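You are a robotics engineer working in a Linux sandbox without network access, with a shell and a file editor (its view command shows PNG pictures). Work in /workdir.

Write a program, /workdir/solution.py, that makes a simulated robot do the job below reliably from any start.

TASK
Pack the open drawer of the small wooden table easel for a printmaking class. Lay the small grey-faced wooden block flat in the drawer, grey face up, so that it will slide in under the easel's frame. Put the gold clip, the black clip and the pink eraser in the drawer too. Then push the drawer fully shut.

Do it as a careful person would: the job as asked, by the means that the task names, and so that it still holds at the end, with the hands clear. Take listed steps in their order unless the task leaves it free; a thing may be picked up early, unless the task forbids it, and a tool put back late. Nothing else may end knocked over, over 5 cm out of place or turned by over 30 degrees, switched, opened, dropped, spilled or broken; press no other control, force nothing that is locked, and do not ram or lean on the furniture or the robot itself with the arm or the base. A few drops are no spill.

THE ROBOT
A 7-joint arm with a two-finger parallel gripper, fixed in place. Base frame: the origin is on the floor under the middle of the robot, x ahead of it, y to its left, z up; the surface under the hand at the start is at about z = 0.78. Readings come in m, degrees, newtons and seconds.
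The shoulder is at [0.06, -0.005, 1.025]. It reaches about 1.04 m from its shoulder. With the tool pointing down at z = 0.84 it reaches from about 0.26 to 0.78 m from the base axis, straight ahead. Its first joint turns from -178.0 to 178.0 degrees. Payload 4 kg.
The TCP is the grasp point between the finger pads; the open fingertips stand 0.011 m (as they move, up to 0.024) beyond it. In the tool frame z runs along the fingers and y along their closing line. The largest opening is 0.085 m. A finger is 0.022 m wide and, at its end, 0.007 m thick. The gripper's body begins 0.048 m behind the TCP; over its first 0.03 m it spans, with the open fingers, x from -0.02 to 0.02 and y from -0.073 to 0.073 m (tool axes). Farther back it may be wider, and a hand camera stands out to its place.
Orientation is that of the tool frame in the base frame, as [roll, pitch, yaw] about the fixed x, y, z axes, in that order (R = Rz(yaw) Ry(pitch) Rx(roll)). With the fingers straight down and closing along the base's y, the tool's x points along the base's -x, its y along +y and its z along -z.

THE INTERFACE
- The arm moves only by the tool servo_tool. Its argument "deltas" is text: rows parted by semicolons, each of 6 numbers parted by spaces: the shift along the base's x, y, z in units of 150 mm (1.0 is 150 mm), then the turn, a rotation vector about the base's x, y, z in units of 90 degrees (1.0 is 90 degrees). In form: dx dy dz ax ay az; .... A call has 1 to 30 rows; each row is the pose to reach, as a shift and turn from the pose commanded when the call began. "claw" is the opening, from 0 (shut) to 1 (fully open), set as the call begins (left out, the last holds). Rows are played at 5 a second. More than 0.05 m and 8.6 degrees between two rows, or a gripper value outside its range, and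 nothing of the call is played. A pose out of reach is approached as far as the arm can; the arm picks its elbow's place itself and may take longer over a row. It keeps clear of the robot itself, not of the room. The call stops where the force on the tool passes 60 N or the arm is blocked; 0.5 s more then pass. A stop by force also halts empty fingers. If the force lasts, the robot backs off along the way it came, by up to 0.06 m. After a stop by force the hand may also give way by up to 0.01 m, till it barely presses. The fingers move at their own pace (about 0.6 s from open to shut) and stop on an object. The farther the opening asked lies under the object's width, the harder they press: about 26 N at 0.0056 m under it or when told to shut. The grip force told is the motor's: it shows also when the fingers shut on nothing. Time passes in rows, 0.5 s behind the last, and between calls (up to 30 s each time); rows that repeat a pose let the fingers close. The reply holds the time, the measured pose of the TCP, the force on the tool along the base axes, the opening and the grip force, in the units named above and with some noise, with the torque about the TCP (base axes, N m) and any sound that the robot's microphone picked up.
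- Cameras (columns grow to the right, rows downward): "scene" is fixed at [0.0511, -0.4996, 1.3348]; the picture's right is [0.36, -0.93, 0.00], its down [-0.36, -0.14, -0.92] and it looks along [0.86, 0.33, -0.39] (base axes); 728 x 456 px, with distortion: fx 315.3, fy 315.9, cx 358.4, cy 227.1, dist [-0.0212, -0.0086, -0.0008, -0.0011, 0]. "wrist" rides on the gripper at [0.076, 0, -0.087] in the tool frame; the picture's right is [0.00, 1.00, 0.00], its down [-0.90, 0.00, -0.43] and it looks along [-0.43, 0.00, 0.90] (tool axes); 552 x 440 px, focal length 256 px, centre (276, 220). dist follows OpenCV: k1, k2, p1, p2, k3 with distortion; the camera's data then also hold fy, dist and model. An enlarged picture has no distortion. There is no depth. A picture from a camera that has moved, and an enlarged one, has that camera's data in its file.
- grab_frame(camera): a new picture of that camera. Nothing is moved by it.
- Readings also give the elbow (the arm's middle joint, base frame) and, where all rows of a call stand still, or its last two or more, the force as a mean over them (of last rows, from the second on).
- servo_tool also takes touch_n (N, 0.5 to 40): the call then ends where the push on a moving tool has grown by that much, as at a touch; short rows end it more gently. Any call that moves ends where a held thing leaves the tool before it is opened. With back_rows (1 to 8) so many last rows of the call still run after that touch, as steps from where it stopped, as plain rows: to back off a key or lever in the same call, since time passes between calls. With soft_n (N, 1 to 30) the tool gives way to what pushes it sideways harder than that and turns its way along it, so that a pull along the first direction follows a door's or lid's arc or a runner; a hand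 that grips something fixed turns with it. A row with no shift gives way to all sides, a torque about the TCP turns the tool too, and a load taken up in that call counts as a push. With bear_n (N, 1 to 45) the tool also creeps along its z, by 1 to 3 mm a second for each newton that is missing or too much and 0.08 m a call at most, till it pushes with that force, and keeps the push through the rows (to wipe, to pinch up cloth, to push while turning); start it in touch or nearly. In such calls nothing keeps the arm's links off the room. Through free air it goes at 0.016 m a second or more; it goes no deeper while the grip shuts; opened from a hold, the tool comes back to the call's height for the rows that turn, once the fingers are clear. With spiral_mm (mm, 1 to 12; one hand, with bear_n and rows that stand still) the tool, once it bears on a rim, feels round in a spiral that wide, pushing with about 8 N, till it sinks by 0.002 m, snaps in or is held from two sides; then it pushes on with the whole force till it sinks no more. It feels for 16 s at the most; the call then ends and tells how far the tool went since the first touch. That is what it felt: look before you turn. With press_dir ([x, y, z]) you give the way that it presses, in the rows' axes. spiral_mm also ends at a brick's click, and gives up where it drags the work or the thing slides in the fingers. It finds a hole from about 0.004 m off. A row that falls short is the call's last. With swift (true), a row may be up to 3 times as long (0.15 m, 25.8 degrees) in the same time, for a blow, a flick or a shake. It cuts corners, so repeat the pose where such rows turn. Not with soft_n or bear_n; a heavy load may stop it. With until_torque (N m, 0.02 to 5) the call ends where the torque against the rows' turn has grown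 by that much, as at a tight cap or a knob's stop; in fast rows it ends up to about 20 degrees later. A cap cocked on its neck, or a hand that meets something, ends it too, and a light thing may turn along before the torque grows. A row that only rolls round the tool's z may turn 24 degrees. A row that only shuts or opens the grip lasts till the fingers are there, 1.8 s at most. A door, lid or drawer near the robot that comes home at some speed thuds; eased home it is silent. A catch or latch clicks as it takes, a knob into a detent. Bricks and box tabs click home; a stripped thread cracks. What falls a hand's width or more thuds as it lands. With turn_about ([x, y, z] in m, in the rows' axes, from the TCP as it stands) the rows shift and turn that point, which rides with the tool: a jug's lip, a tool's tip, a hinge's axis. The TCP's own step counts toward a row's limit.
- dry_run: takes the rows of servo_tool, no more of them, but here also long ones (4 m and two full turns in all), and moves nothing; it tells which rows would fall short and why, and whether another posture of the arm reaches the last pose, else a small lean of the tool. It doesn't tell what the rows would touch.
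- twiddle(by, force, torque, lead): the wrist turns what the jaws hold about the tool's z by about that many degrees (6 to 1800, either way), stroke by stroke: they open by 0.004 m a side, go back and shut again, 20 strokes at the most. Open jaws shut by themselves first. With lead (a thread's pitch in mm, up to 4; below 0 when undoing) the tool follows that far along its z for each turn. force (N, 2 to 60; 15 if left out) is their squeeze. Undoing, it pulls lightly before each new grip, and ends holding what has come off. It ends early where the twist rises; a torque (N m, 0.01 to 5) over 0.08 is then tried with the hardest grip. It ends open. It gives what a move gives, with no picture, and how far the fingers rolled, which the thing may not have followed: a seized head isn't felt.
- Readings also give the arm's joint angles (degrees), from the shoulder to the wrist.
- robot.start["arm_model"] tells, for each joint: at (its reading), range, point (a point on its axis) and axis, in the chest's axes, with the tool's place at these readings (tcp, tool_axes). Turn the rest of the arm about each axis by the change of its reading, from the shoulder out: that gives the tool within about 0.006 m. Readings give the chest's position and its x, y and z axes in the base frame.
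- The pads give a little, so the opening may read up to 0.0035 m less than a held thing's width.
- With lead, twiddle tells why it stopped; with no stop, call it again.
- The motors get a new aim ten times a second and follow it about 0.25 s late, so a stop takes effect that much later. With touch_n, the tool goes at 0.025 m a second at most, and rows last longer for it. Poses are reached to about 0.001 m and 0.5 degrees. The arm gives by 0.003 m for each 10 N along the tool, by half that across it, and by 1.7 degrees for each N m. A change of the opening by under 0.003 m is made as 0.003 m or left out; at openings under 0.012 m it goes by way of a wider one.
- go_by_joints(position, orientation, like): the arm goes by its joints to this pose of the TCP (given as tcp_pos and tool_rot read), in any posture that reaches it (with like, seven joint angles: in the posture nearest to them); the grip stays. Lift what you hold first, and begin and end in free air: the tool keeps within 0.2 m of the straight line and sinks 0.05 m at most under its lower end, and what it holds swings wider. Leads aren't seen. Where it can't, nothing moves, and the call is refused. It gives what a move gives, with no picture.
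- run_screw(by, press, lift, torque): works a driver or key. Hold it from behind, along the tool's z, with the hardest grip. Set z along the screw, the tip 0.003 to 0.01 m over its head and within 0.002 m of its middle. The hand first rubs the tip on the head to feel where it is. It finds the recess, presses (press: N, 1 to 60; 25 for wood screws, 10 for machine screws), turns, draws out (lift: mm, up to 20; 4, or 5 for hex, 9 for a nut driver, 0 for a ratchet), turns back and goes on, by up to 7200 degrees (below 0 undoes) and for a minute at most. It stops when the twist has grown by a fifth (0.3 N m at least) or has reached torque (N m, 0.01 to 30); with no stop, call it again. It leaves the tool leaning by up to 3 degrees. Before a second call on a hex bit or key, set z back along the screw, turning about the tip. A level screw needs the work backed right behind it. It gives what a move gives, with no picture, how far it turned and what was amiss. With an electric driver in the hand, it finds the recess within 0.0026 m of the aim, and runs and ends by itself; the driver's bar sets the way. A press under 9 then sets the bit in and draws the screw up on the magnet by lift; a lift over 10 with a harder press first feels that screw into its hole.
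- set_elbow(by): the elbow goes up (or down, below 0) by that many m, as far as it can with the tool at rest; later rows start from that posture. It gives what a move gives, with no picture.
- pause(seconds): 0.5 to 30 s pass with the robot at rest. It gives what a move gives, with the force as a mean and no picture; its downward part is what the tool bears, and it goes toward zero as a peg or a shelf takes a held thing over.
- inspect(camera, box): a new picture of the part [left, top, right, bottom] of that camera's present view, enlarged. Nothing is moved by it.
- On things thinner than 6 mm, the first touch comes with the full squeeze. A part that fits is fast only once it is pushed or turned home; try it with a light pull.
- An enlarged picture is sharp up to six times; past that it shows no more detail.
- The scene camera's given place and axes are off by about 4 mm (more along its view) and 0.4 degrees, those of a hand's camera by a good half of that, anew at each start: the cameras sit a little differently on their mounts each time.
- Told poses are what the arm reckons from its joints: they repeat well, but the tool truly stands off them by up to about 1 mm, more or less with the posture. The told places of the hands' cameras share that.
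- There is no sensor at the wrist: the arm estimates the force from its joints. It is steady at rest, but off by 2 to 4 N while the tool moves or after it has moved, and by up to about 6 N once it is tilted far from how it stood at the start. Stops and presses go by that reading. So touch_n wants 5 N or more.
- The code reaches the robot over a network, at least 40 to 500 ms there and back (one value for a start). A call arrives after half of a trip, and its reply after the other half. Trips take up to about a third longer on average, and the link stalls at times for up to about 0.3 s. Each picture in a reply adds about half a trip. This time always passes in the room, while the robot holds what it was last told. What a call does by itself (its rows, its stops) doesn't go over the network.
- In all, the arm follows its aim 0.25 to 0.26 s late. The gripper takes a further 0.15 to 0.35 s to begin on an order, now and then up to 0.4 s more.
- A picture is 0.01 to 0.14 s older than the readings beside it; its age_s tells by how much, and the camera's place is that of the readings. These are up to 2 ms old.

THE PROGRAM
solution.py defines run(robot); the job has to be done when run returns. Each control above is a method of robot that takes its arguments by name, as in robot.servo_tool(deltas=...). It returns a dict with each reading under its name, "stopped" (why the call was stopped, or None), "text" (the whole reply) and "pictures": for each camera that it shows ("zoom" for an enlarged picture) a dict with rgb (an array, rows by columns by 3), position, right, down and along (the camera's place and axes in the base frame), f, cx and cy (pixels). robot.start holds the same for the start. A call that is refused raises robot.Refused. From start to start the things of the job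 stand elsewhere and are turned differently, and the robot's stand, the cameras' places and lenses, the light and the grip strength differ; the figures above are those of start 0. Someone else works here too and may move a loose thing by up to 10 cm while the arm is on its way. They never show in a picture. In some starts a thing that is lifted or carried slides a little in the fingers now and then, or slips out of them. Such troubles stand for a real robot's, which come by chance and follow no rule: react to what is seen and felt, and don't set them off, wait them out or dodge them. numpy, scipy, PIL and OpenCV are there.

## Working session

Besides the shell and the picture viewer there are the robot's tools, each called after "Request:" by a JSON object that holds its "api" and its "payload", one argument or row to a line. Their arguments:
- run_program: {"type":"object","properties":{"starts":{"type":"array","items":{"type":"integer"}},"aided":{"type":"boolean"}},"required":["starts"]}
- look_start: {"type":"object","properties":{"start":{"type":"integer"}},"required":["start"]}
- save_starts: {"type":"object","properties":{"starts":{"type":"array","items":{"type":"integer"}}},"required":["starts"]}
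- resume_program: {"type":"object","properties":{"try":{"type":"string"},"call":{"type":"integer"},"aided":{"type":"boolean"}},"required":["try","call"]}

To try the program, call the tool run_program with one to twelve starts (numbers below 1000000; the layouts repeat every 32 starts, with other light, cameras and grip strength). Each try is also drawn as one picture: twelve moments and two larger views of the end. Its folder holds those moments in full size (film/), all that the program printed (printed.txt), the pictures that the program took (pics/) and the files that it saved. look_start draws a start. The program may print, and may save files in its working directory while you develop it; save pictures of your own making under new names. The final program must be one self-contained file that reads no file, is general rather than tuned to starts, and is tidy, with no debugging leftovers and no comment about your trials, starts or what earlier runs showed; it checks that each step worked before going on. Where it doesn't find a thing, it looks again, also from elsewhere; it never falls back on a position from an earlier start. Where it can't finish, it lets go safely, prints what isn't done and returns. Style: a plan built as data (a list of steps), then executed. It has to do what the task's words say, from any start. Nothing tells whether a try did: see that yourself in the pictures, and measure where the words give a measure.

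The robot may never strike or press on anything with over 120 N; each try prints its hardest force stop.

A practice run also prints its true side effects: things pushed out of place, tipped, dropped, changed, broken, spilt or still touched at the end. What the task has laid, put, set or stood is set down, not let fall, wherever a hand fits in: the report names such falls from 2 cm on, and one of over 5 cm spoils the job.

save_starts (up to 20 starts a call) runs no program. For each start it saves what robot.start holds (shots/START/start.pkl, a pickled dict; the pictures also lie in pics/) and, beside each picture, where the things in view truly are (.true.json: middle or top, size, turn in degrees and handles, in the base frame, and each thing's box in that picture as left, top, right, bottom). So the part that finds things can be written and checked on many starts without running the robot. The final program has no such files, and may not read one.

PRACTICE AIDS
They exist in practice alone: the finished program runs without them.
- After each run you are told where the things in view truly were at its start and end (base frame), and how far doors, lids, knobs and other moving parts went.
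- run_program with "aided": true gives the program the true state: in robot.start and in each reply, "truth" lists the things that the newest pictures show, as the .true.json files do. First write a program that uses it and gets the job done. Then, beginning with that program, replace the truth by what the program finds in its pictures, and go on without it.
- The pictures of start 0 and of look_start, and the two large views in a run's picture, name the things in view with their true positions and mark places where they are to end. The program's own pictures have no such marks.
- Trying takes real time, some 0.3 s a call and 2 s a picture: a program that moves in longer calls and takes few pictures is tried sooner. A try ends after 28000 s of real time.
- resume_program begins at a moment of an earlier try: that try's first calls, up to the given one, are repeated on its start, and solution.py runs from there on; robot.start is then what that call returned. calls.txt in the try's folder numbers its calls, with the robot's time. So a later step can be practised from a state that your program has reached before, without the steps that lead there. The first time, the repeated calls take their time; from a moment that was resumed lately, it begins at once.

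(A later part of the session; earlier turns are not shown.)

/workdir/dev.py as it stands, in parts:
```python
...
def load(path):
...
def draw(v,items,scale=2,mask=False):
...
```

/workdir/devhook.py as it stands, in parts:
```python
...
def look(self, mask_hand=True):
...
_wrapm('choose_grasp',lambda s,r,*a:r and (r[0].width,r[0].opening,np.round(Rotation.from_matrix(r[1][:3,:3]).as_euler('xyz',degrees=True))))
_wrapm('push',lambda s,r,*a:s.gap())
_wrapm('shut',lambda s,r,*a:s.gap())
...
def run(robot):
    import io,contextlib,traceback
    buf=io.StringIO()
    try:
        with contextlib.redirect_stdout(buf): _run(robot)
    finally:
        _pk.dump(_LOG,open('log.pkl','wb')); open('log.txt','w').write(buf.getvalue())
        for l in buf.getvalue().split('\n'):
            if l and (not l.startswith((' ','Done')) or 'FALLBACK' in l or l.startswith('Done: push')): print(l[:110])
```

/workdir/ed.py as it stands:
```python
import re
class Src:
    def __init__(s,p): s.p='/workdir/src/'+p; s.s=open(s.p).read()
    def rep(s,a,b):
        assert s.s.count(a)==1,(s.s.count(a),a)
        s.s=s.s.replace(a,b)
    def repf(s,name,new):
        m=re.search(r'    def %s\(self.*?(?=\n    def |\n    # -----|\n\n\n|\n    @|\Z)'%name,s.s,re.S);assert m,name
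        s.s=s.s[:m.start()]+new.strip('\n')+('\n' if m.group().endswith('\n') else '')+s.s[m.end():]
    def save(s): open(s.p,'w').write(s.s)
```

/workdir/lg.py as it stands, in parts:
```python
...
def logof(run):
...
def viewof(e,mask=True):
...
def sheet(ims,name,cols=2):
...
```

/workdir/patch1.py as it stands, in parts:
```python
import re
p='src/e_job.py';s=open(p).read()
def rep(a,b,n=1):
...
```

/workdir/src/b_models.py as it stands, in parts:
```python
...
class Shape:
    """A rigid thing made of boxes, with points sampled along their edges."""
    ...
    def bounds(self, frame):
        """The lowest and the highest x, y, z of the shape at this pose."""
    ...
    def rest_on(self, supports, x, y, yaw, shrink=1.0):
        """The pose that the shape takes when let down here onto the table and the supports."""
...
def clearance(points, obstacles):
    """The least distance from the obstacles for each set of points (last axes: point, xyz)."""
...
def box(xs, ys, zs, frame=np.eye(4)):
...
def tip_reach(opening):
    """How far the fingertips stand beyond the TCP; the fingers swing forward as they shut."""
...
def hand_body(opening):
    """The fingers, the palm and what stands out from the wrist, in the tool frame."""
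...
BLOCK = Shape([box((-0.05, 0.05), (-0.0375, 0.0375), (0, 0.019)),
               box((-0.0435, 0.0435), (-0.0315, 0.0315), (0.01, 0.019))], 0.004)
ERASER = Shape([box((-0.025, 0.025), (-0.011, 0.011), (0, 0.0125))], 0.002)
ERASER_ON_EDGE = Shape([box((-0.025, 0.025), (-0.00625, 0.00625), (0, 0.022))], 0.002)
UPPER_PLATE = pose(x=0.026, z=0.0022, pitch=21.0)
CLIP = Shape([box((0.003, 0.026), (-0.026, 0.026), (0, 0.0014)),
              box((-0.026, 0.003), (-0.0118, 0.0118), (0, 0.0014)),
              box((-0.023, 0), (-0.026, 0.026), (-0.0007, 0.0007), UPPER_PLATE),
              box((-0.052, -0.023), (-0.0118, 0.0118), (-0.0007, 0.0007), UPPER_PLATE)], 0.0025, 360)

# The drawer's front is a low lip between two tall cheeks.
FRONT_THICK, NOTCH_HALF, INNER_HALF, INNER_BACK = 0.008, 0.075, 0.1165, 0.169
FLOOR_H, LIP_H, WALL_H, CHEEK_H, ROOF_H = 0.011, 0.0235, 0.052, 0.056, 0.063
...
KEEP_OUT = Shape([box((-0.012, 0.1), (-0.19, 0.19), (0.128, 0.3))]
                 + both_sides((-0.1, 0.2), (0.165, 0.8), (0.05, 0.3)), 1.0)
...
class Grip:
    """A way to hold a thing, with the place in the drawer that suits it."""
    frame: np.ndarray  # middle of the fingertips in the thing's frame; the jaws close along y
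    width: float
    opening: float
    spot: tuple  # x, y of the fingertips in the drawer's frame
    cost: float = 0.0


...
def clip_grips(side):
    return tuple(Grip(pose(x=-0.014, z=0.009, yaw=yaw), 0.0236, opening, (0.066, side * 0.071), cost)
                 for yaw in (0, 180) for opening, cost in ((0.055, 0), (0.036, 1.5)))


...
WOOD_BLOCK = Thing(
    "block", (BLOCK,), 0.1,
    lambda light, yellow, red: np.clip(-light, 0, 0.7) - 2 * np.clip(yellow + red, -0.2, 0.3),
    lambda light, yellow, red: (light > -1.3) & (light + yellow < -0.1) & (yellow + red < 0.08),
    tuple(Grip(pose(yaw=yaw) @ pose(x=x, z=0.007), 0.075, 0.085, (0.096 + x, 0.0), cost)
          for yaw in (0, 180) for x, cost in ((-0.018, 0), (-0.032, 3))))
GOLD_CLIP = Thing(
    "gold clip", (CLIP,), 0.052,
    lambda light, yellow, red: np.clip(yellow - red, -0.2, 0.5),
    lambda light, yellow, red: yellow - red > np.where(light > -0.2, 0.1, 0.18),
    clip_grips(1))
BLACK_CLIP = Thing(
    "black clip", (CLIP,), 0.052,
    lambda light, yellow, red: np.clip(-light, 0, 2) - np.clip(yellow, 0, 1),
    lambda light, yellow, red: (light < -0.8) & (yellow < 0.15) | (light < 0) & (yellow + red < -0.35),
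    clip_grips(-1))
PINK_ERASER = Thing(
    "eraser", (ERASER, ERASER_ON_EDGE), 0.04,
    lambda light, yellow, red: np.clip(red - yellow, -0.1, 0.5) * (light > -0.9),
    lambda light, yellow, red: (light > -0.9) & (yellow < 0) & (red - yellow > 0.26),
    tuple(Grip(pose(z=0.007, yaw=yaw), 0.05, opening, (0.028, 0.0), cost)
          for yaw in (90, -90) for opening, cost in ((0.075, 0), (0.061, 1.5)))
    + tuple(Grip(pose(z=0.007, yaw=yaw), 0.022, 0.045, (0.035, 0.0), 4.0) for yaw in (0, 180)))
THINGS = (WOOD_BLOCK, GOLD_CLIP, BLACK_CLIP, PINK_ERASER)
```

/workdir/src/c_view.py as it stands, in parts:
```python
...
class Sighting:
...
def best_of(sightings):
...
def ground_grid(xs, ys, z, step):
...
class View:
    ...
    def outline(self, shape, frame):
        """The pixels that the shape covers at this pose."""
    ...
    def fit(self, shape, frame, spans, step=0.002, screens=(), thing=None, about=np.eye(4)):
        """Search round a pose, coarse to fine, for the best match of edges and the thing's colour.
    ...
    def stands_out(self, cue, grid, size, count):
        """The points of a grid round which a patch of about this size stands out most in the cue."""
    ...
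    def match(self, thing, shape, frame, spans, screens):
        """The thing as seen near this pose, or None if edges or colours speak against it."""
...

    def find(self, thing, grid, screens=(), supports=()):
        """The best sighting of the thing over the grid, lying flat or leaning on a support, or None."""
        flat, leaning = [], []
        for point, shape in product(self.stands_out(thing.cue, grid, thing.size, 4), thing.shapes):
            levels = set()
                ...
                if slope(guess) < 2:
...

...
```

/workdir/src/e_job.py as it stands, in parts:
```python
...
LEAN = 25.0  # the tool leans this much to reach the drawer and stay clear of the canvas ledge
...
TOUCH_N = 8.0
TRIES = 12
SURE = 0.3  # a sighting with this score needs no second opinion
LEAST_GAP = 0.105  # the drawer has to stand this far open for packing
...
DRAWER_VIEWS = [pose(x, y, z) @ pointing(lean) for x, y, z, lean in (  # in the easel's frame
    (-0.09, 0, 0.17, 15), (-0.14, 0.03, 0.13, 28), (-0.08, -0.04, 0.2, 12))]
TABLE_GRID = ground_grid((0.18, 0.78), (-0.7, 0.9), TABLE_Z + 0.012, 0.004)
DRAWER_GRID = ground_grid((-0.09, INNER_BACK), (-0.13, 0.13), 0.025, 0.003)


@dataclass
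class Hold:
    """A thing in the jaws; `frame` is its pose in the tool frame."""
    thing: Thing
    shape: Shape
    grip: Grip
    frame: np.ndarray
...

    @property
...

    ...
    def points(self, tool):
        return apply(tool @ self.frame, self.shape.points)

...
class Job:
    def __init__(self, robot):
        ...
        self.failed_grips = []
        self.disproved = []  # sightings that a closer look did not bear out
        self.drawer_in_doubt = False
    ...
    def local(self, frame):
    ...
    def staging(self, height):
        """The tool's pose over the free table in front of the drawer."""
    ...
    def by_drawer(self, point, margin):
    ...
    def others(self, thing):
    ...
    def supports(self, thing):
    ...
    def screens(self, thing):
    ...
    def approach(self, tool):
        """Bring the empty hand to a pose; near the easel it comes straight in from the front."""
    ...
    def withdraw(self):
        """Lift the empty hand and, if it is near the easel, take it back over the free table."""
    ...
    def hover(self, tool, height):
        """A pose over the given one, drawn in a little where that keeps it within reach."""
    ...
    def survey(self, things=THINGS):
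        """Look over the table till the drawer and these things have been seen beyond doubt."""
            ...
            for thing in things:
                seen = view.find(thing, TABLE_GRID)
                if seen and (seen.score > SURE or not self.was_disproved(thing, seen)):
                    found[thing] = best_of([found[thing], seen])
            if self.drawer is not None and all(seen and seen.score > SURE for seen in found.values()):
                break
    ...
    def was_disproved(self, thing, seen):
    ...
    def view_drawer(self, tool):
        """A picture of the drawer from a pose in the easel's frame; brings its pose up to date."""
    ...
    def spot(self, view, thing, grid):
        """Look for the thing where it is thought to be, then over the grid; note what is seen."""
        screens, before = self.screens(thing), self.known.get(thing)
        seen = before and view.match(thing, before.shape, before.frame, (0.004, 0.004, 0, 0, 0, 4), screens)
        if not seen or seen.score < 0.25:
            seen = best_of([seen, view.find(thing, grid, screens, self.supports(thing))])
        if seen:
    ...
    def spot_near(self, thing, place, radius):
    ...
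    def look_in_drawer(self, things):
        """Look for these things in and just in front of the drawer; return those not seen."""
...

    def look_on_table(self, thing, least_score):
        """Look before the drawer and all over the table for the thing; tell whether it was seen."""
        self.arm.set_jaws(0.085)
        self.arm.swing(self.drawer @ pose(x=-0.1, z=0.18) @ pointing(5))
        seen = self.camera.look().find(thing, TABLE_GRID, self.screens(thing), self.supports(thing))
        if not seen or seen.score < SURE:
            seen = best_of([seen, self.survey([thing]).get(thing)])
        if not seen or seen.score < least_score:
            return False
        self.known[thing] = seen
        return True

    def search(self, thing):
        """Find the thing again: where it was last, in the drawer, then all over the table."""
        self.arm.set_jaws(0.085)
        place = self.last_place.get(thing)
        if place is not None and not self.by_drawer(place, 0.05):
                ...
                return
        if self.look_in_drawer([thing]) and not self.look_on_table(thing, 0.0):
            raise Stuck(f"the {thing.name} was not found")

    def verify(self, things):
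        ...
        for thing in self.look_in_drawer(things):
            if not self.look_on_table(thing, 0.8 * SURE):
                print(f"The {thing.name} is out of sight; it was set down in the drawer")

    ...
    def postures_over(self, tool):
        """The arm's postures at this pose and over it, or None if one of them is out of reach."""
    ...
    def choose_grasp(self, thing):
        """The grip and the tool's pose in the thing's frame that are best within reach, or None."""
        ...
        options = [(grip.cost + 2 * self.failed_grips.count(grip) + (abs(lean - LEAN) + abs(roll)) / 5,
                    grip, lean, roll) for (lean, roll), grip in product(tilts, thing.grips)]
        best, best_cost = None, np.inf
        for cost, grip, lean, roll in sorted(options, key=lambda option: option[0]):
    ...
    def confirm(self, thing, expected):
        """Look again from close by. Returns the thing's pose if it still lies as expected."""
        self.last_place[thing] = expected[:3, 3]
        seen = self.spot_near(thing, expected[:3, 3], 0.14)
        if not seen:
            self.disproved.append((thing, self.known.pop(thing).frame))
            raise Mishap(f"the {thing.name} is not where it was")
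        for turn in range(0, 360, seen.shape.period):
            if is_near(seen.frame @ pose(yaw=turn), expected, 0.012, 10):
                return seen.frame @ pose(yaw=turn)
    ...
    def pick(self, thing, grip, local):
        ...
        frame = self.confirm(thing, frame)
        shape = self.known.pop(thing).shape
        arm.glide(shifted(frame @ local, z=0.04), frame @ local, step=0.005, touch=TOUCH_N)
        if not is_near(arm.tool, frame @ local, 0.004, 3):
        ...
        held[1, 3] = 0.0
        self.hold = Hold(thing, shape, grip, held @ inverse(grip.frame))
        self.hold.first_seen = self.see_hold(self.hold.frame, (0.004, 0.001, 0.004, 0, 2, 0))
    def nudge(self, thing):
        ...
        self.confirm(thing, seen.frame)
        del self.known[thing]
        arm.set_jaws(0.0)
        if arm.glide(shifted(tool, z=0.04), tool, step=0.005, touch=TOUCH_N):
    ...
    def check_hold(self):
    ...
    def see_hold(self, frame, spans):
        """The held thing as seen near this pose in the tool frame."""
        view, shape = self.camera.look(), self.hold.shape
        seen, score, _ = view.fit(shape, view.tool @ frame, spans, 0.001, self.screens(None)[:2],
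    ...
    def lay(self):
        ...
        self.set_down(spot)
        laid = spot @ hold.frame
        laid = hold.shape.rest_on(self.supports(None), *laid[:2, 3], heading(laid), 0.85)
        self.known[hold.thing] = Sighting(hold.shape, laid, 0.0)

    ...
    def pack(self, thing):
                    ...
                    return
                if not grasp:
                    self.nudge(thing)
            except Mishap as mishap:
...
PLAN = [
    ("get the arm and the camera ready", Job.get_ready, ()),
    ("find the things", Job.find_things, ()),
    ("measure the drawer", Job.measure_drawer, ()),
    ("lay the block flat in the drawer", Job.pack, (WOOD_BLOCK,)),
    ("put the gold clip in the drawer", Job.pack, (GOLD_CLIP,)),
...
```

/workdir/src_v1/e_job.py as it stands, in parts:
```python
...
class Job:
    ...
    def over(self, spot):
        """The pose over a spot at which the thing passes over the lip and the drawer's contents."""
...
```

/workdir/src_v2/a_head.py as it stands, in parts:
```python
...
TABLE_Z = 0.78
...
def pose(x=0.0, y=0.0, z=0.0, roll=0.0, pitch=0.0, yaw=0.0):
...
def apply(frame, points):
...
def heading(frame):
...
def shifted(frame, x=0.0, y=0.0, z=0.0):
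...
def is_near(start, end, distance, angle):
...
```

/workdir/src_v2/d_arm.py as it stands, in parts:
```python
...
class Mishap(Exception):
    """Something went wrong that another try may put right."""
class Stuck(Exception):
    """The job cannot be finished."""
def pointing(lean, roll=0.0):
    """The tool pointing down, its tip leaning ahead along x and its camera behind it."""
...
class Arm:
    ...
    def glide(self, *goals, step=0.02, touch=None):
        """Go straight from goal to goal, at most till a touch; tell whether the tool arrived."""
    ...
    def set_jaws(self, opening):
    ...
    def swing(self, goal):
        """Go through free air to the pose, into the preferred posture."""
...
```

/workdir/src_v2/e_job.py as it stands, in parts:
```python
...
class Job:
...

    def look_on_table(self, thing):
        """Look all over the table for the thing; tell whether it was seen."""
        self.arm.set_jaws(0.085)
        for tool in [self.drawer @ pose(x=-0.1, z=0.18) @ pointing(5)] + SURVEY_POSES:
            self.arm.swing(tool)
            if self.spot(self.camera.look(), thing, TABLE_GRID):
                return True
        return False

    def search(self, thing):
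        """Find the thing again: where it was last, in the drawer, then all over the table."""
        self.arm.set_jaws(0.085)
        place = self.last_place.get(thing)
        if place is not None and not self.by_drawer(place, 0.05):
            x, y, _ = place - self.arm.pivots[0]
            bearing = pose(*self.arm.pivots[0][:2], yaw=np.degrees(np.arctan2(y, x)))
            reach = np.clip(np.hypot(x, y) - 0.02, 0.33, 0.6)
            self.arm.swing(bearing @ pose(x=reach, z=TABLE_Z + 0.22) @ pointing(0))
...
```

View /workdir/v/s.png

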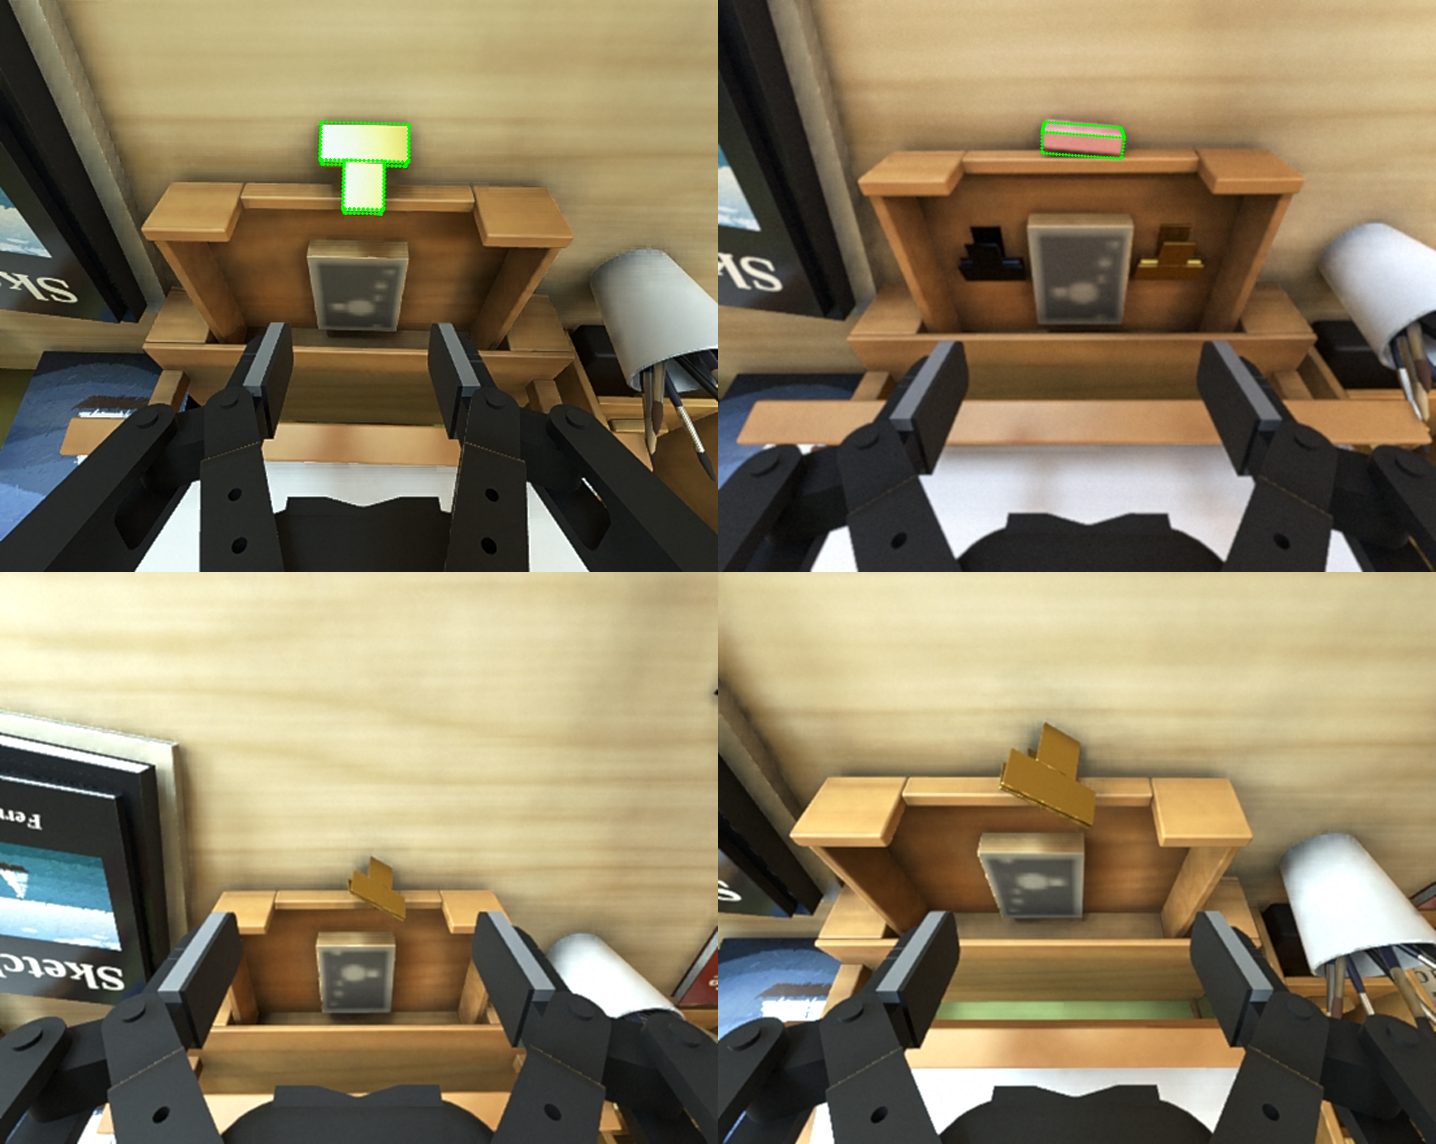

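```bash
cd /workdir && cp -r src src_v3 && cat > p2.py <<'E'
from ed import Src
s=Src('b_models.py')
s.rep('''              box((-0.052, -0.023), (-0.0118, 0.0118), (-0.0007, 0.0007), UPPER_PLATE)], 0.0025, 360)
''','''              box((-0.052, -0.023), (-0.0118, 0.0118), (-0.0007, 0.0007), UPPER_PLATE)], 0.0025, 360)
# Stands in for a thing that has come to rest in some other way, such as on end.
LUMP = Shape([box((-0.013, 0.013), (-0.013, 0.013), (0, 0.045))], 0.004)
''')
s.rep('''    """A way to hold a thing, with the place in the drawer that suits it."""
    frame''','''    """A way to hold a thing, with the place in the drawer that suits it."""
    shape: Shape
    frame''')
s.rep('''    return tuple(Grip(pose(x=-0.014, z=0.009, yaw=yaw), 0.0236, opening, (0.066, side * 0.071), cost)
                 for yaw in (0, 180) for opening, cost in ((0.055, 0), (0.036, 1.5)))
''','''    """By the sides of the handles."""
    return tuple(Grip(CLIP, pose(x=-0.014, z=0.009, yaw=yaw), 0.0236, opening, (0.066, side * 0.071), cost)
                 for yaw in (0, 180) for opening, cost in ((0.055, 0), (0.036, 1.5)))


def eraser_grips(shape, breadth):
    """By the ends, off the middle where something stands close behind it, or else by the sides."""
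    ends = [Grip(shape, pose(z=0.007, yaw=yaw) @ pose(x=x), 0.05, opening, (0.028, 0.0), cost)
            for yaw in (90, -90) for x, opening, cost in ((0, 0.075, 0), (0, 0.061, 1.5), (-0.008, 0.065, 3))]
    sides = [Grip(shape, pose(z=0.007, yaw=yaw), breadth, breadth + 0.023, (0.035, 0.0), 4) for yaw in (0, 180)]
    return tuple(ends + sides)
''')
s.rep('''tuple(Grip(pose(yaw=yaw) @ pose(x=x, z=0.007)''','''tuple(Grip(BLOCK, pose(yaw=yaw) @ pose(x=x, z=0.007)''')
s.rep('''    tuple(Grip(pose(z=0.007, yaw=yaw), 0.05, opening, (0.028, 0.0), cost)
          for yaw in (90, -90) for opening, cost in ((0.075, 0), (0.061, 1.5)))
    + tuple(Grip(pose(z=0.007, yaw=yaw), 0.022, 0.045, (0.035, 0.0), 4.0) for yaw in (0, 180)))''','''    eraser_grips(ERASER, 0.022) + eraser_grips(ERASER_ON_EDGE, 0.0125))''')
s.save()

s=Src('c_view.py')
s.rep('''    def find(self, thing, grid''','''    def follow(self, thing, before, screens):
        """The thing where it was seen before. Where glare hides its colour, clear edges suffice."""
        spans = (0.004, 0.004, 0, 0, 0, 4)
        seen = self.match(thing, before.shape, before.frame, spans, screens)
        if seen is None and before.shape is not LUMP:
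            frame, edges, in_view = self.fit(before.shape, before.frame, spans, 0.004, screens)
            if edges > 0.42 and in_view > 0.6:
                return Sighting(before.shape, frame, edges / 2)
        return seen

    def find_lump(self, thing, grid, others):
        """A patch of the thing's colour over the grid that is none of the other things, or None."""
        for x, y, _ in self.stands_out(thing.cue, grid, thing.size, 4):
            frame = pose(x, y, TABLE_Z)
            patch = self.outline(LUMP, frame)
            fits = thing.colour_fits(*np.moveaxis(self.colours, 2, 0)) & (self.clear > 0)
            for other, at in others:
                fits &= ~self.outline(other, at)
            if fits[patch].sum() > 0.35 * patch.sum():
                return Sighting(LUMP, frame, 0.2)
        return None

    def find(self, thing, grid''')
s.save()

s=Src('e_job.py')
s.rep('''        seen = before and view.match(thing, before.shape, before.frame, (0.004, 0.004, 0, 0, 0, 4), screens)
''','''        seen = before and view.follow(thing, before, screens)
''')
s.repf('look_on_table','''
    def look_on_table(self, thing, least_score):
        """Look before the drawer and all over the table for the thing; tell whether it was seen."""
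        self.arm.set_jaws(0.085)
        self.arm.swing(self.drawer @ pose(x=-0.06, z=0.18) @ pointing(5))
        view = self.camera.look()
        seen = view.find(thing, TABLE_GRID, self.screens(thing), self.supports(thing))
        if not seen or seen.score < SURE:
            seen = best_of([seen, self.survey([thing]).get(thing)])
        if thing in self.last_place and self.by_drawer(self.last_place[thing], 0.1):
            seen = best_of([seen, view.find_lump(thing, apply(self.drawer, DRAWER_GRID), self.others(thing))])
        if not seen or seen.score < least_score:
            return False
        self.known[thing] = seen
        return True
''')
s.rep('''for (lean, roll), grip in product(tilts, thing.grips)]''','''for (lean, roll), grip in product(tilts, thing.grips)
                   if grip.shape is self.known[thing].shape]''')
s.rep('''        shape = self.known.pop(thing).shape
''','''        del self.known[thing]
''')
s.rep('''Hold(thing, shape, grip, held''','''Hold(thing, grip, held''')
s.rep('''    thing: Thing
    shape: Shape
    grip: Grip''','''    thing: Thing
    grip: Grip''')
s.rep('''self.frame, self.shape.points)''','''self.frame, self.grip.shape.points)''')
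s.rep('''self.camera.look(), self.hold.shape''','''self.camera.look(), self.hold.grip.shape''')
s.rep('''        laid = spot @ hold.frame
        laid = hold.shape.rest_on(self.supports(None), *laid[:2, 3], heading(laid), 0.85)
        self.known[hold.thing] = Sighting(hold.shape, laid, 0.0)''','''        laid, shape = spot @ hold.frame, hold.grip.shape
        laid = shape.rest_on(self.supports(None), *laid[:2, 3], heading(laid), 0.85)
        self.known[hold.thing] = Sighting(shape, laid, 0.0)''')
s.rep('''        seen = self.spot_near(thing, expected[:3, 3], 0.14)
        if not seen:''','''        shape = self.known[thing].shape
        seen = self.spot_near(thing, expected[:3, 3], 0.14)
        if not seen:''')
s.rep('''            if is_near(seen.frame @ pose(yaw=turn), expected, 0.012, 10):''','''            if seen.shape is shape and is_near(seen.frame @ pose(yaw=turn), expected, 0.012, 10):''')
s.repf('nudge','''
    def choose_nudge(self, thing):
        """Where the shut fingers can start a push that takes the thing toward the free table, and its way."""
        seen, obstacles = self.known[thing], self.screens(thing) + [(KEEP_OUT, self.case)]
        points = apply(seen.frame, seen.shape.points)
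        height = max(TABLE_Z + 0.008, points[:, 2].max() - 0.012)
        points = points[points[:, 2] > height - 0.009]
        middle = points.mean(0)
        x, y, _ = self.staging(0)[:3, 3] - middle
        for turn, gap, yaw in product(sorted(range(-120, 121, 15), key=abs), (0.016, 0.024), (0, 45, -45, 90, -90)):
            way = pose(yaw=np.degrees(np.arctan2(y, x)) + turn)[:3, 0]
            behind = middle - (((middle - points) @ way).max() + gap) * way
            tool = pose(*behind[:2], height, yaw=yaw) @ pointing(LEAN) @ pose(z=-tip_reach(0))
            hand, way = apply(tool, hand_body(0).points), (gap + 0.025) * way
            if (clearance(hand, [(seen.shape, seen.frame)]) > 0.002
                    and clearance(np.vstack(np.linspace(hand, hand + way, 8)), obstacles) > 0.002
                    and clearance(points + 0.6 * way, obstacles) > -0.001 and self.postures_over(tool)):
                return tool, way
        return None

    def nudge(self, thing):
        """Push a thing that the fingers cannot get round into a better place, or over."""
        arm, push = self.arm, self.choose_nudge(thing)
        if push is None:
            self.known[thing] = Sighting(LUMP, pose(*self.known[thing].frame[:2, 3], TABLE_Z), 0.0)
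            push = self.choose_nudge(thing)
        frame = self.known.pop(thing).frame
        self.last_place[thing] = frame[:3, 3]
        if push is None:
            self.disproved.append((thing, frame))
            raise Mishap(f"the {thing.name} cannot be reached")
        tool, way = push
        arm.set_jaws(0.0)
        self.approach(self.hover(tool, 0.1))
        if arm.glide(shifted(tool, z=0.04), tool, step=0.005, touch=TOUCH_N):
            arm.glide(shifted(tool, *way), step=0.004, touch=TOUCH_N)
        self.withdraw()
''')
s.rep('''                if not grasp:
                    self.nudge(thing)''','''                if not grasp:
                    self.nudge(thing)''')
s.save()
E
python3 p2.py && cat > t15.py <<'E'
from lg import *
import time
class A: pass
def mkjob(start):
    r=A();r.start=pickle.load(open(f'/workdir/shots/{start}/start.pkl','rb'));return Job(r)
if __name__=='__main__':
    j=mkjob(0)
    L=logof('015_start41');e=L[28];j.drawer,j.case=e['drawer'],e['case'];j.known={WOOD_BLOCK:Sighting(BLOCK,e['table']['block'],.4)}
    for k in (25,26,27,28):
        v=viewof(L[k])
        for th in (GOLD_CLIP,BLACK_CLIP,PINK_ERASER):
            r=v.find_lump(th,apply(j.drawer,DRAWER_GRID),j.others(th));print(k,th.name,r and r.frame[:3,3])
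    j.known[GOLD_CLIP]=viewof(L[28]).find_lump(GOLD_CLIP,apply(j.drawer,DRAWER_GRID),j.others(GOLD_CLIP))
    t=time.time();p=j.choose_nudge(GOLD_CLIP);print(j.local(p[0])[:3,3],p[1],time.time()-t)
    L=logof('015_start37');e=L[66];j.drawer,j.case=e['drawer'],e['case'];j.known={t:Sighting(t.shapes[0],e['table'][t.name],.4) for t in THINGS[:3]}
    j.spot(viewof(e),PINK_ERASER,apply(j.drawer,DRAWER_GRID));g=j.choose_grasp(PINK_ERASER);print(g)
E
python3 t15.py
```

```text
25 gold clip [ 0.7518 -0.05    0.78  ]
25 black clip None
25 eraser None
26 gold clip [ 0.7548 -0.053   0.78  ]
26 black clip [ 0.7278 -0.197   0.78  ]
26 eraser None
27 gold clip None
27 black clip None
27 eraser None
28 gold clip [ 0.7548 -0.05    0.78  ]
28 black clip None
28 eraser None
[0.0157 0.0204 0.0549] [-0.0488 -0.0044 -0.    ] 0.0509488582611084
(Grip(shape=<dev.Shape object at 0x7f421435fe10>, frame=array([[ 0.   ,  1.   ,  0.   , -0.   ],
       [-1.   ,  0.   ,  0.   ,  0.008],
       [ 0.   ,  0.   ,  1.   ,  0.007],
       [ 0.   ,  0.   ,  0.   ,  1.   ]]), width=0.05, opening=0.065, spot=(0.028, 0.0), cost=3), array([[-0.    ,  1.    ,  0.    , -0.    ],
       [ 0.9063,  0.    , -0.4226,  0.0169],
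       [-0.4226,  0.    , -0.9063,  0.0262],
       [ 0.    ,  0.    ,  0.    ,  1.    ]]))
```

```bash
cd /workdir && cat > p3.py <<'E'
from ed import Src
s=Src('c_view.py')
s.repf('find_lump','''
    def find_lump(self, thing, grid, others):
        """A patch of the thing's colour over the grid that is none of the other things, or None."""
        fits = thing.colour_fits(*np.moveaxis(self.colours, 2, 0)) & (self.clear > 0)
        for other, at in others:
            fits &= ~self.outline(other, at)
        for x, y, _ in self.stands_out(thing.cue, grid, thing.size, 4):
            patch = self.outline(LUMP, pose(x, y, TABLE_Z))
            if fits[patch].sum() > 0.25 * patch.sum():
                return Sighting(LUMP, pose(x, y, TABLE_Z), 0.2)
        return None
''')
s.save()
s=Src('e_job.py')
s.rep('''DRAWER_GRID = ground_grid((-0.09, INNER_BACK), (-0.13, 0.13), 0.025, 0.003)
''','''DRAWER_GRID = ground_grid((-0.09, INNER_BACK), (-0.13, 0.13), 0.025, 0.003)
LIP_GRID = ground_grid((-0.1, 0.06), (-0.09, 0.09), 0.025, 0.003)
''')
s.rep('apply(self.drawer, DRAWER_GRID), self.others(thing))])','apply(self.drawer, LIP_GRID), self.others(thing))])')
s.rep('''                seen = view.find(thing, TABLE_GRID)
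                if seen and (seen.score > SURE or not self.was_disproved(thing, seen)):
                    found[thing] = best_of([found[thing], seen])
''','''                found[thing] = best_of([found[thing], self.credible(thing, view.find(thing, TABLE_GRID))])
''')
s.repf('was_disproved','''
    def credible(self, thing, seen):
        """The sighting, or None if it is a weak one at a place that has twice proved wrong."""
        if seen and seen.score < SURE:
            if sum(is_near(frame, seen.frame, 0.03, 181) for frame in self.disproved[thing]) > 1:
                return None
        return seen
''')
s.rep('''        self.disproved = []  # sightings that a closer look did not bear out''','''        self.disproved = {thing: [] for thing in THINGS}  # poses that a closer look did not bear out''')
s.rep('''best_of([seen, view.find(thing, grid, screens, self.supports(thing))])''','''best_of([seen, self.credible(thing, view.find(thing, grid, screens, self.supports(thing)))])''')
s.rep('''view.find(thing, TABLE_GRID, self.screens(thing), self.supports(thing))''','''self.credible(thing, view.find(thing, TABLE_GRID, self.screens(thing), self.supports(thing)))''')
s.rep('''self.disproved.append((thing, self.known.pop(thing).frame))''','''self.disproved[thing].append(self.known.pop(thing).frame)''')
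s.repf('nudge','''
    def nudge(self, thing):
        """Push a thing that the fingers cannot get round into a better place, or over."""
        arm, seen, push = self.arm, self.known[thing], self.choose_nudge(thing)
        self.last_place[thing] = seen.frame[:3, 3]
        if push is None:
            self.disproved[thing].append(self.known.pop(thing).frame)
            raise Mishap(f"the {thing.name} cannot be reached")
        tool, way = push
        self.approach(self.hover(tool, 0.1))
        if seen.shape is not LUMP:
            self.confirm(thing, seen.frame)
        del self.known[thing]
        arm.set_jaws(0.0)
        if arm.glide(shifted(tool, z=0.04), tool, step=0.005, touch=TOUCH_N):
            arm.glide(shifted(tool, *way), step=0.004, touch=TOUCH_N)
        self.withdraw()
''')
s.save()
E
python3 p3.py && cat > t16.py <<'E'
# things lying against the lip / cheek: is there a grasp, or a nudge?
from t15 import *
j=mkjob(0);rng=np.random.default_rng(0)
for DX,DY in ((.7168,.035),(.7668,-.065)):
  j.drawer=pose(DX,DY,.78);j.case=j.drawer@pose(x=.11)
  for th,sh in ((WOOD_BLOCK,BLOCK),(GOLD_CLIP,CLIP),(PINK_ERASER,ERASER),(PINK_ERASER,ERASER_ON_EDGE)):
    out=''
    for yaw in range(0,sh.period,15):
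        F=pose(0,rng.uniform(-.04,.04),0,yaw=yaw);F[0,3]=-sh.bounds(F)[1][0]-.001
        j.known={th:Sighting(sh,j.drawer@F,.4)}
        if th is not WOOD_BLOCK: j.known[WOOD_BLOCK]=Sighting(BLOCK,j.drawer@pose(.096,0,.011),.4)
        t=time.time();g=j.choose_grasp(th)
        if g: out+=' G'
        else:
            p=j.choose_nudge(th);out+=' n%d'%np.degrees(np.arctan2(p[1][1],-p[1][0])) if p else ' --'
    print(DX,th.name,out)
E
python3 t15.py | head -13; time python3 t16.py
```

```text
25 gold clip [ 0.7518 -0.05    0.78  ]
25 black clip None
25 eraser None
26 gold clip [ 0.7548 -0.053   0.78  ]
26 black clip [ 0.7278 -0.197   0.78  ]
26 eraser None
27 gold clip None
27 black clip None
27 eraser None
28 gold clip [ 0.7548 -0.05    0.78  ]
28 black clip None
28 eraser None
[0.0157 0.0204 0.0549] [-0.0488 -0.0044 -0.    ] 0.0423276424407959
0.7168 block  G G G G G G n71 G G G G G
0.7168 gold clip  G G G G G G G G n85 G G G G G G G n-78 G G G G G G G
0.7168 eraser  G G G G G G G G G G G G
0.7168 eraser  G G G G G G G G G G G G
0.7668 block  G G G G G G n83 G G G G G
0.7668 gold clip  G G G G G G G G n-83 G G G G G G G n86 G G G G G G G
0.7668 eraser  G G G G G G G G G G G G
0.7668 eraser  G G G G G G G G G G G G
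real	0m39.993s
user	0m40.098s
sys	0m0.059s
```

```bash
cd /workdir && cat > t17.py <<'E'
from t15 import *
L=logof('015_start41');ims=[]
for k in (25,27):
    v=viewof(L[k]);D=L[k]['drawer'];fits=GOLD_CLIP.colour_fits(*np.moveaxis(v.colours,2,0))
    for x,y,_ in v.stands_out(GOLD_CLIP.cue,apply(D,LIP_GRID),.052,4):
        p=v.outline(LUMP,pose(x,y,.78));print(k,x,y,fits[p].mean())
    ims+= [draw(v,[],1.2),cv2.resize(np.dstack([fits*255]*3).astype(np.uint8),None,fx=1.2,fy=1.2)]
sheet(ims,'s')
E
python3 t17.py
```

```text
25 0.750815385078911 -0.04870886669500434 0.5664880662445202
25 0.771815385078911 0.020291133304995698 0.12967479674796747
25 0.768815385078911 -0.1567088666950044 0.055400557991231565
25 0.777815385078911 -0.10270886669500437 0.02110138960370561
27 0.7559694670348732 -0.04525581393669708 0.18654607122668174
27 0.7736683907416911 0.020825560894795675 0.09841740850642927
27 0.7744753209703426 -0.15617259972730269 0.05445227418321589
27 0.7771880773401801 -0.09315957763759561 0.03576751117734724
```

View /workdir/v/s.png

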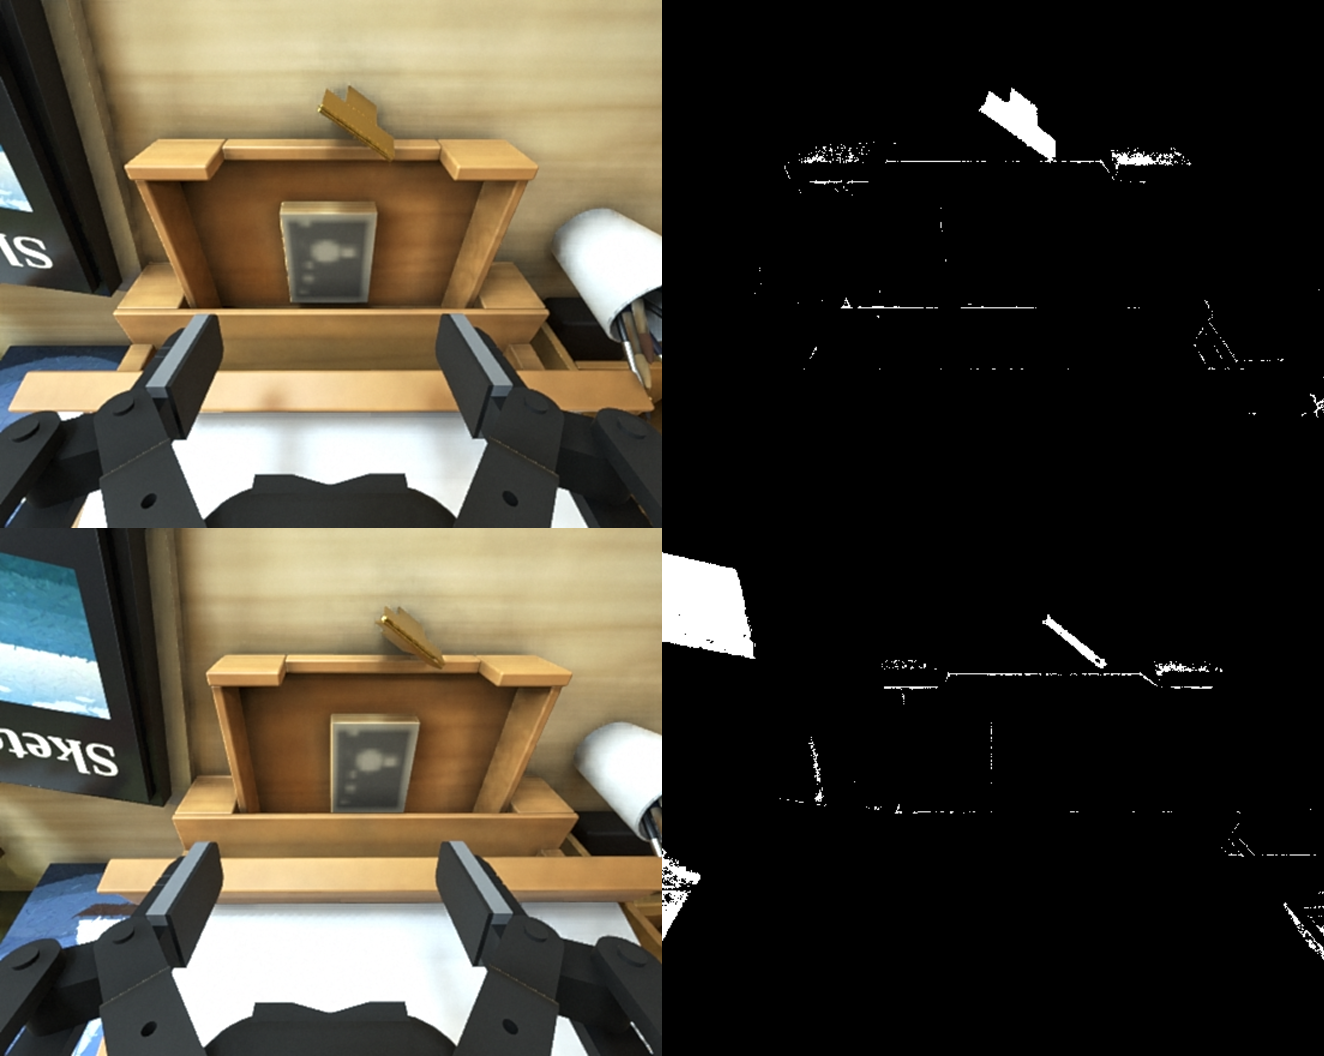

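```bash
cd /workdir && cat > p4.py <<'E'
from ed import Src
s=Src('c_view.py')
s.repf('find_lump','''
    def find_lump(self, thing, grid, others):
        """A patch of the thing's colour over the grid that is none of the other things, or None."""
        fits = thing.colour_fits(*np.moveaxis(self.colours, 2, 0)) & (self.clear > 0)
        for other, at in others:
            fits &= ~self.outline(other, at)
        frames = [pose(x, y, TABLE_Z) for x, y, _ in self.stands_out(thing.cue, grid, thing.size, 4)]
        best = best_of(Sighting(LUMP, frame, fits[self.outline(LUMP, frame)].mean()) for frame in frames)
        return best if best and best.score > 0.25 else None
''')
s.save()
s=Src('e_job.py')
s.repf('look_on_table','''
    def look_on_table(self, thing):
        """The best sighting of the thing before the drawer or anywhere on the table, or None."""
        self.arm.set_jaws(0.085)
        self.arm.swing(self.drawer @ pose(x=-0.1, z=0.18) @ pointing(5))
        seen = self.camera.look().find(thing, TABLE_GRID, self.screens(thing), self.supports(thing))
        if not seen or seen.score < SURE:
            seen = best_of([self.credible(thing, seen), self.survey([thing]).get(thing)])
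        return seen

    def look_by_lip(self, thing):
        """A patch of the thing's colour by the drawer's lip, where it may have tumbled, or None."""
        self.arm.swing(self.staging(0.16))
        views = [self.view_drawer(tool) for tool in DRAWER_VIEWS]
        self.withdraw()
        return best_of(view.find_lump(thing, apply(self.drawer, LIP_GRID), self.others(thing)) for view in views)
''')
s.rep('''        if self.look_in_drawer([thing]) and not self.look_on_table(thing, 0.0):
            raise Stuck(f"the {thing.name} was not found")
''','''        if self.look_in_drawer([thing]):
            seen = self.look_on_table(thing)
            if (not seen or seen.score < LIKELY) and place is not None and self.by_drawer(place, 0.1):
                seen = self.look_by_lip(thing) or seen
            if not seen:
                raise Stuck(f"the {thing.name} was not found")
            self.known[thing] = seen
''')
s.rep('''            if not self.look_on_table(thing, 0.8 * SURE):
                print(''','''            seen = self.look_on_table(thing)
            if seen and seen.score > LIKELY:
                self.known[thing] = seen
            else:
                print(''')
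s.rep('''SURE = 0.3  # a sighting with this score needs no second opinion''','''LIKELY, SURE = 0.24, 0.3  # scores of sightings; a sure one needs no second opinion''')
s.rep('if not seen or seen.score < 0.25:','if not seen or seen.score < LIKELY:')
s.save()
E
python3 p4.py && cat > x_c.py <<'E'
# provoke: each small thing is dropped several times while it crosses the lip
_dropped={};_ml=Job.move_load
TRIES=30
def ml(self,*goals,**o):
    import sys
    th=self.hold.thing
    if sys._getframe(1).f_code.co_name=='lay' and len(goals)==3 and _dropped.get(th,0)<(2 if th is WOOD_BLOCK else 3):
        _dropped[th]=_dropped.get(th,0)+1
        u=_T['rng'].uniform(*{'block':(-.05,.03),'eraser':(-.012,.01)}.get(th.name,(-.022,.014)))
        c=self.local(self.arm.aim@self.hold.frame)[0,3]
        self.arm.glide(shifted(self.arm.aim,x=u-c),step=.005)
        self.arm.set_jaws(min(.085,self.hold.grip.width+.012));self.arm.glide(shifted(self.arm.aim,z=.03));self.arm.set_jaws(0)
        print('provoked drop',th.name,round(u,3))
        self.check_hold()
    return _ml(self,*goals,**o)
Job.move_load=ml
def setvar(self): _T['rng']=np.random.default_rng(int(self.known[WOOD_BLOCK].frame[0,3]*1e6))
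PLAN.insert(3,('var',setvar,()))
E
sed -i "s/^_wrapm('push'/_wrapm('choose_nudge',lambda s,r,*a:r and (_p(s.local(r[0])),r[1]))\n_wrapm('look_by_lip',lambda s,r,*a:r and (_p(r.frame),r.score,_tr(a[0])))\n_wrapm('push'/" devhook.py
sed -i "s/if l and (not l.startswith((' ','Done'))/if l and 'slipped out' not in l and (not l.startswith((' ','Done'))/" devhook.py
sed -i "s/^def run(robot):\n    import io/XX/" devhook.py
./build.sh dev x_b.py
```

```text
(no output)
```

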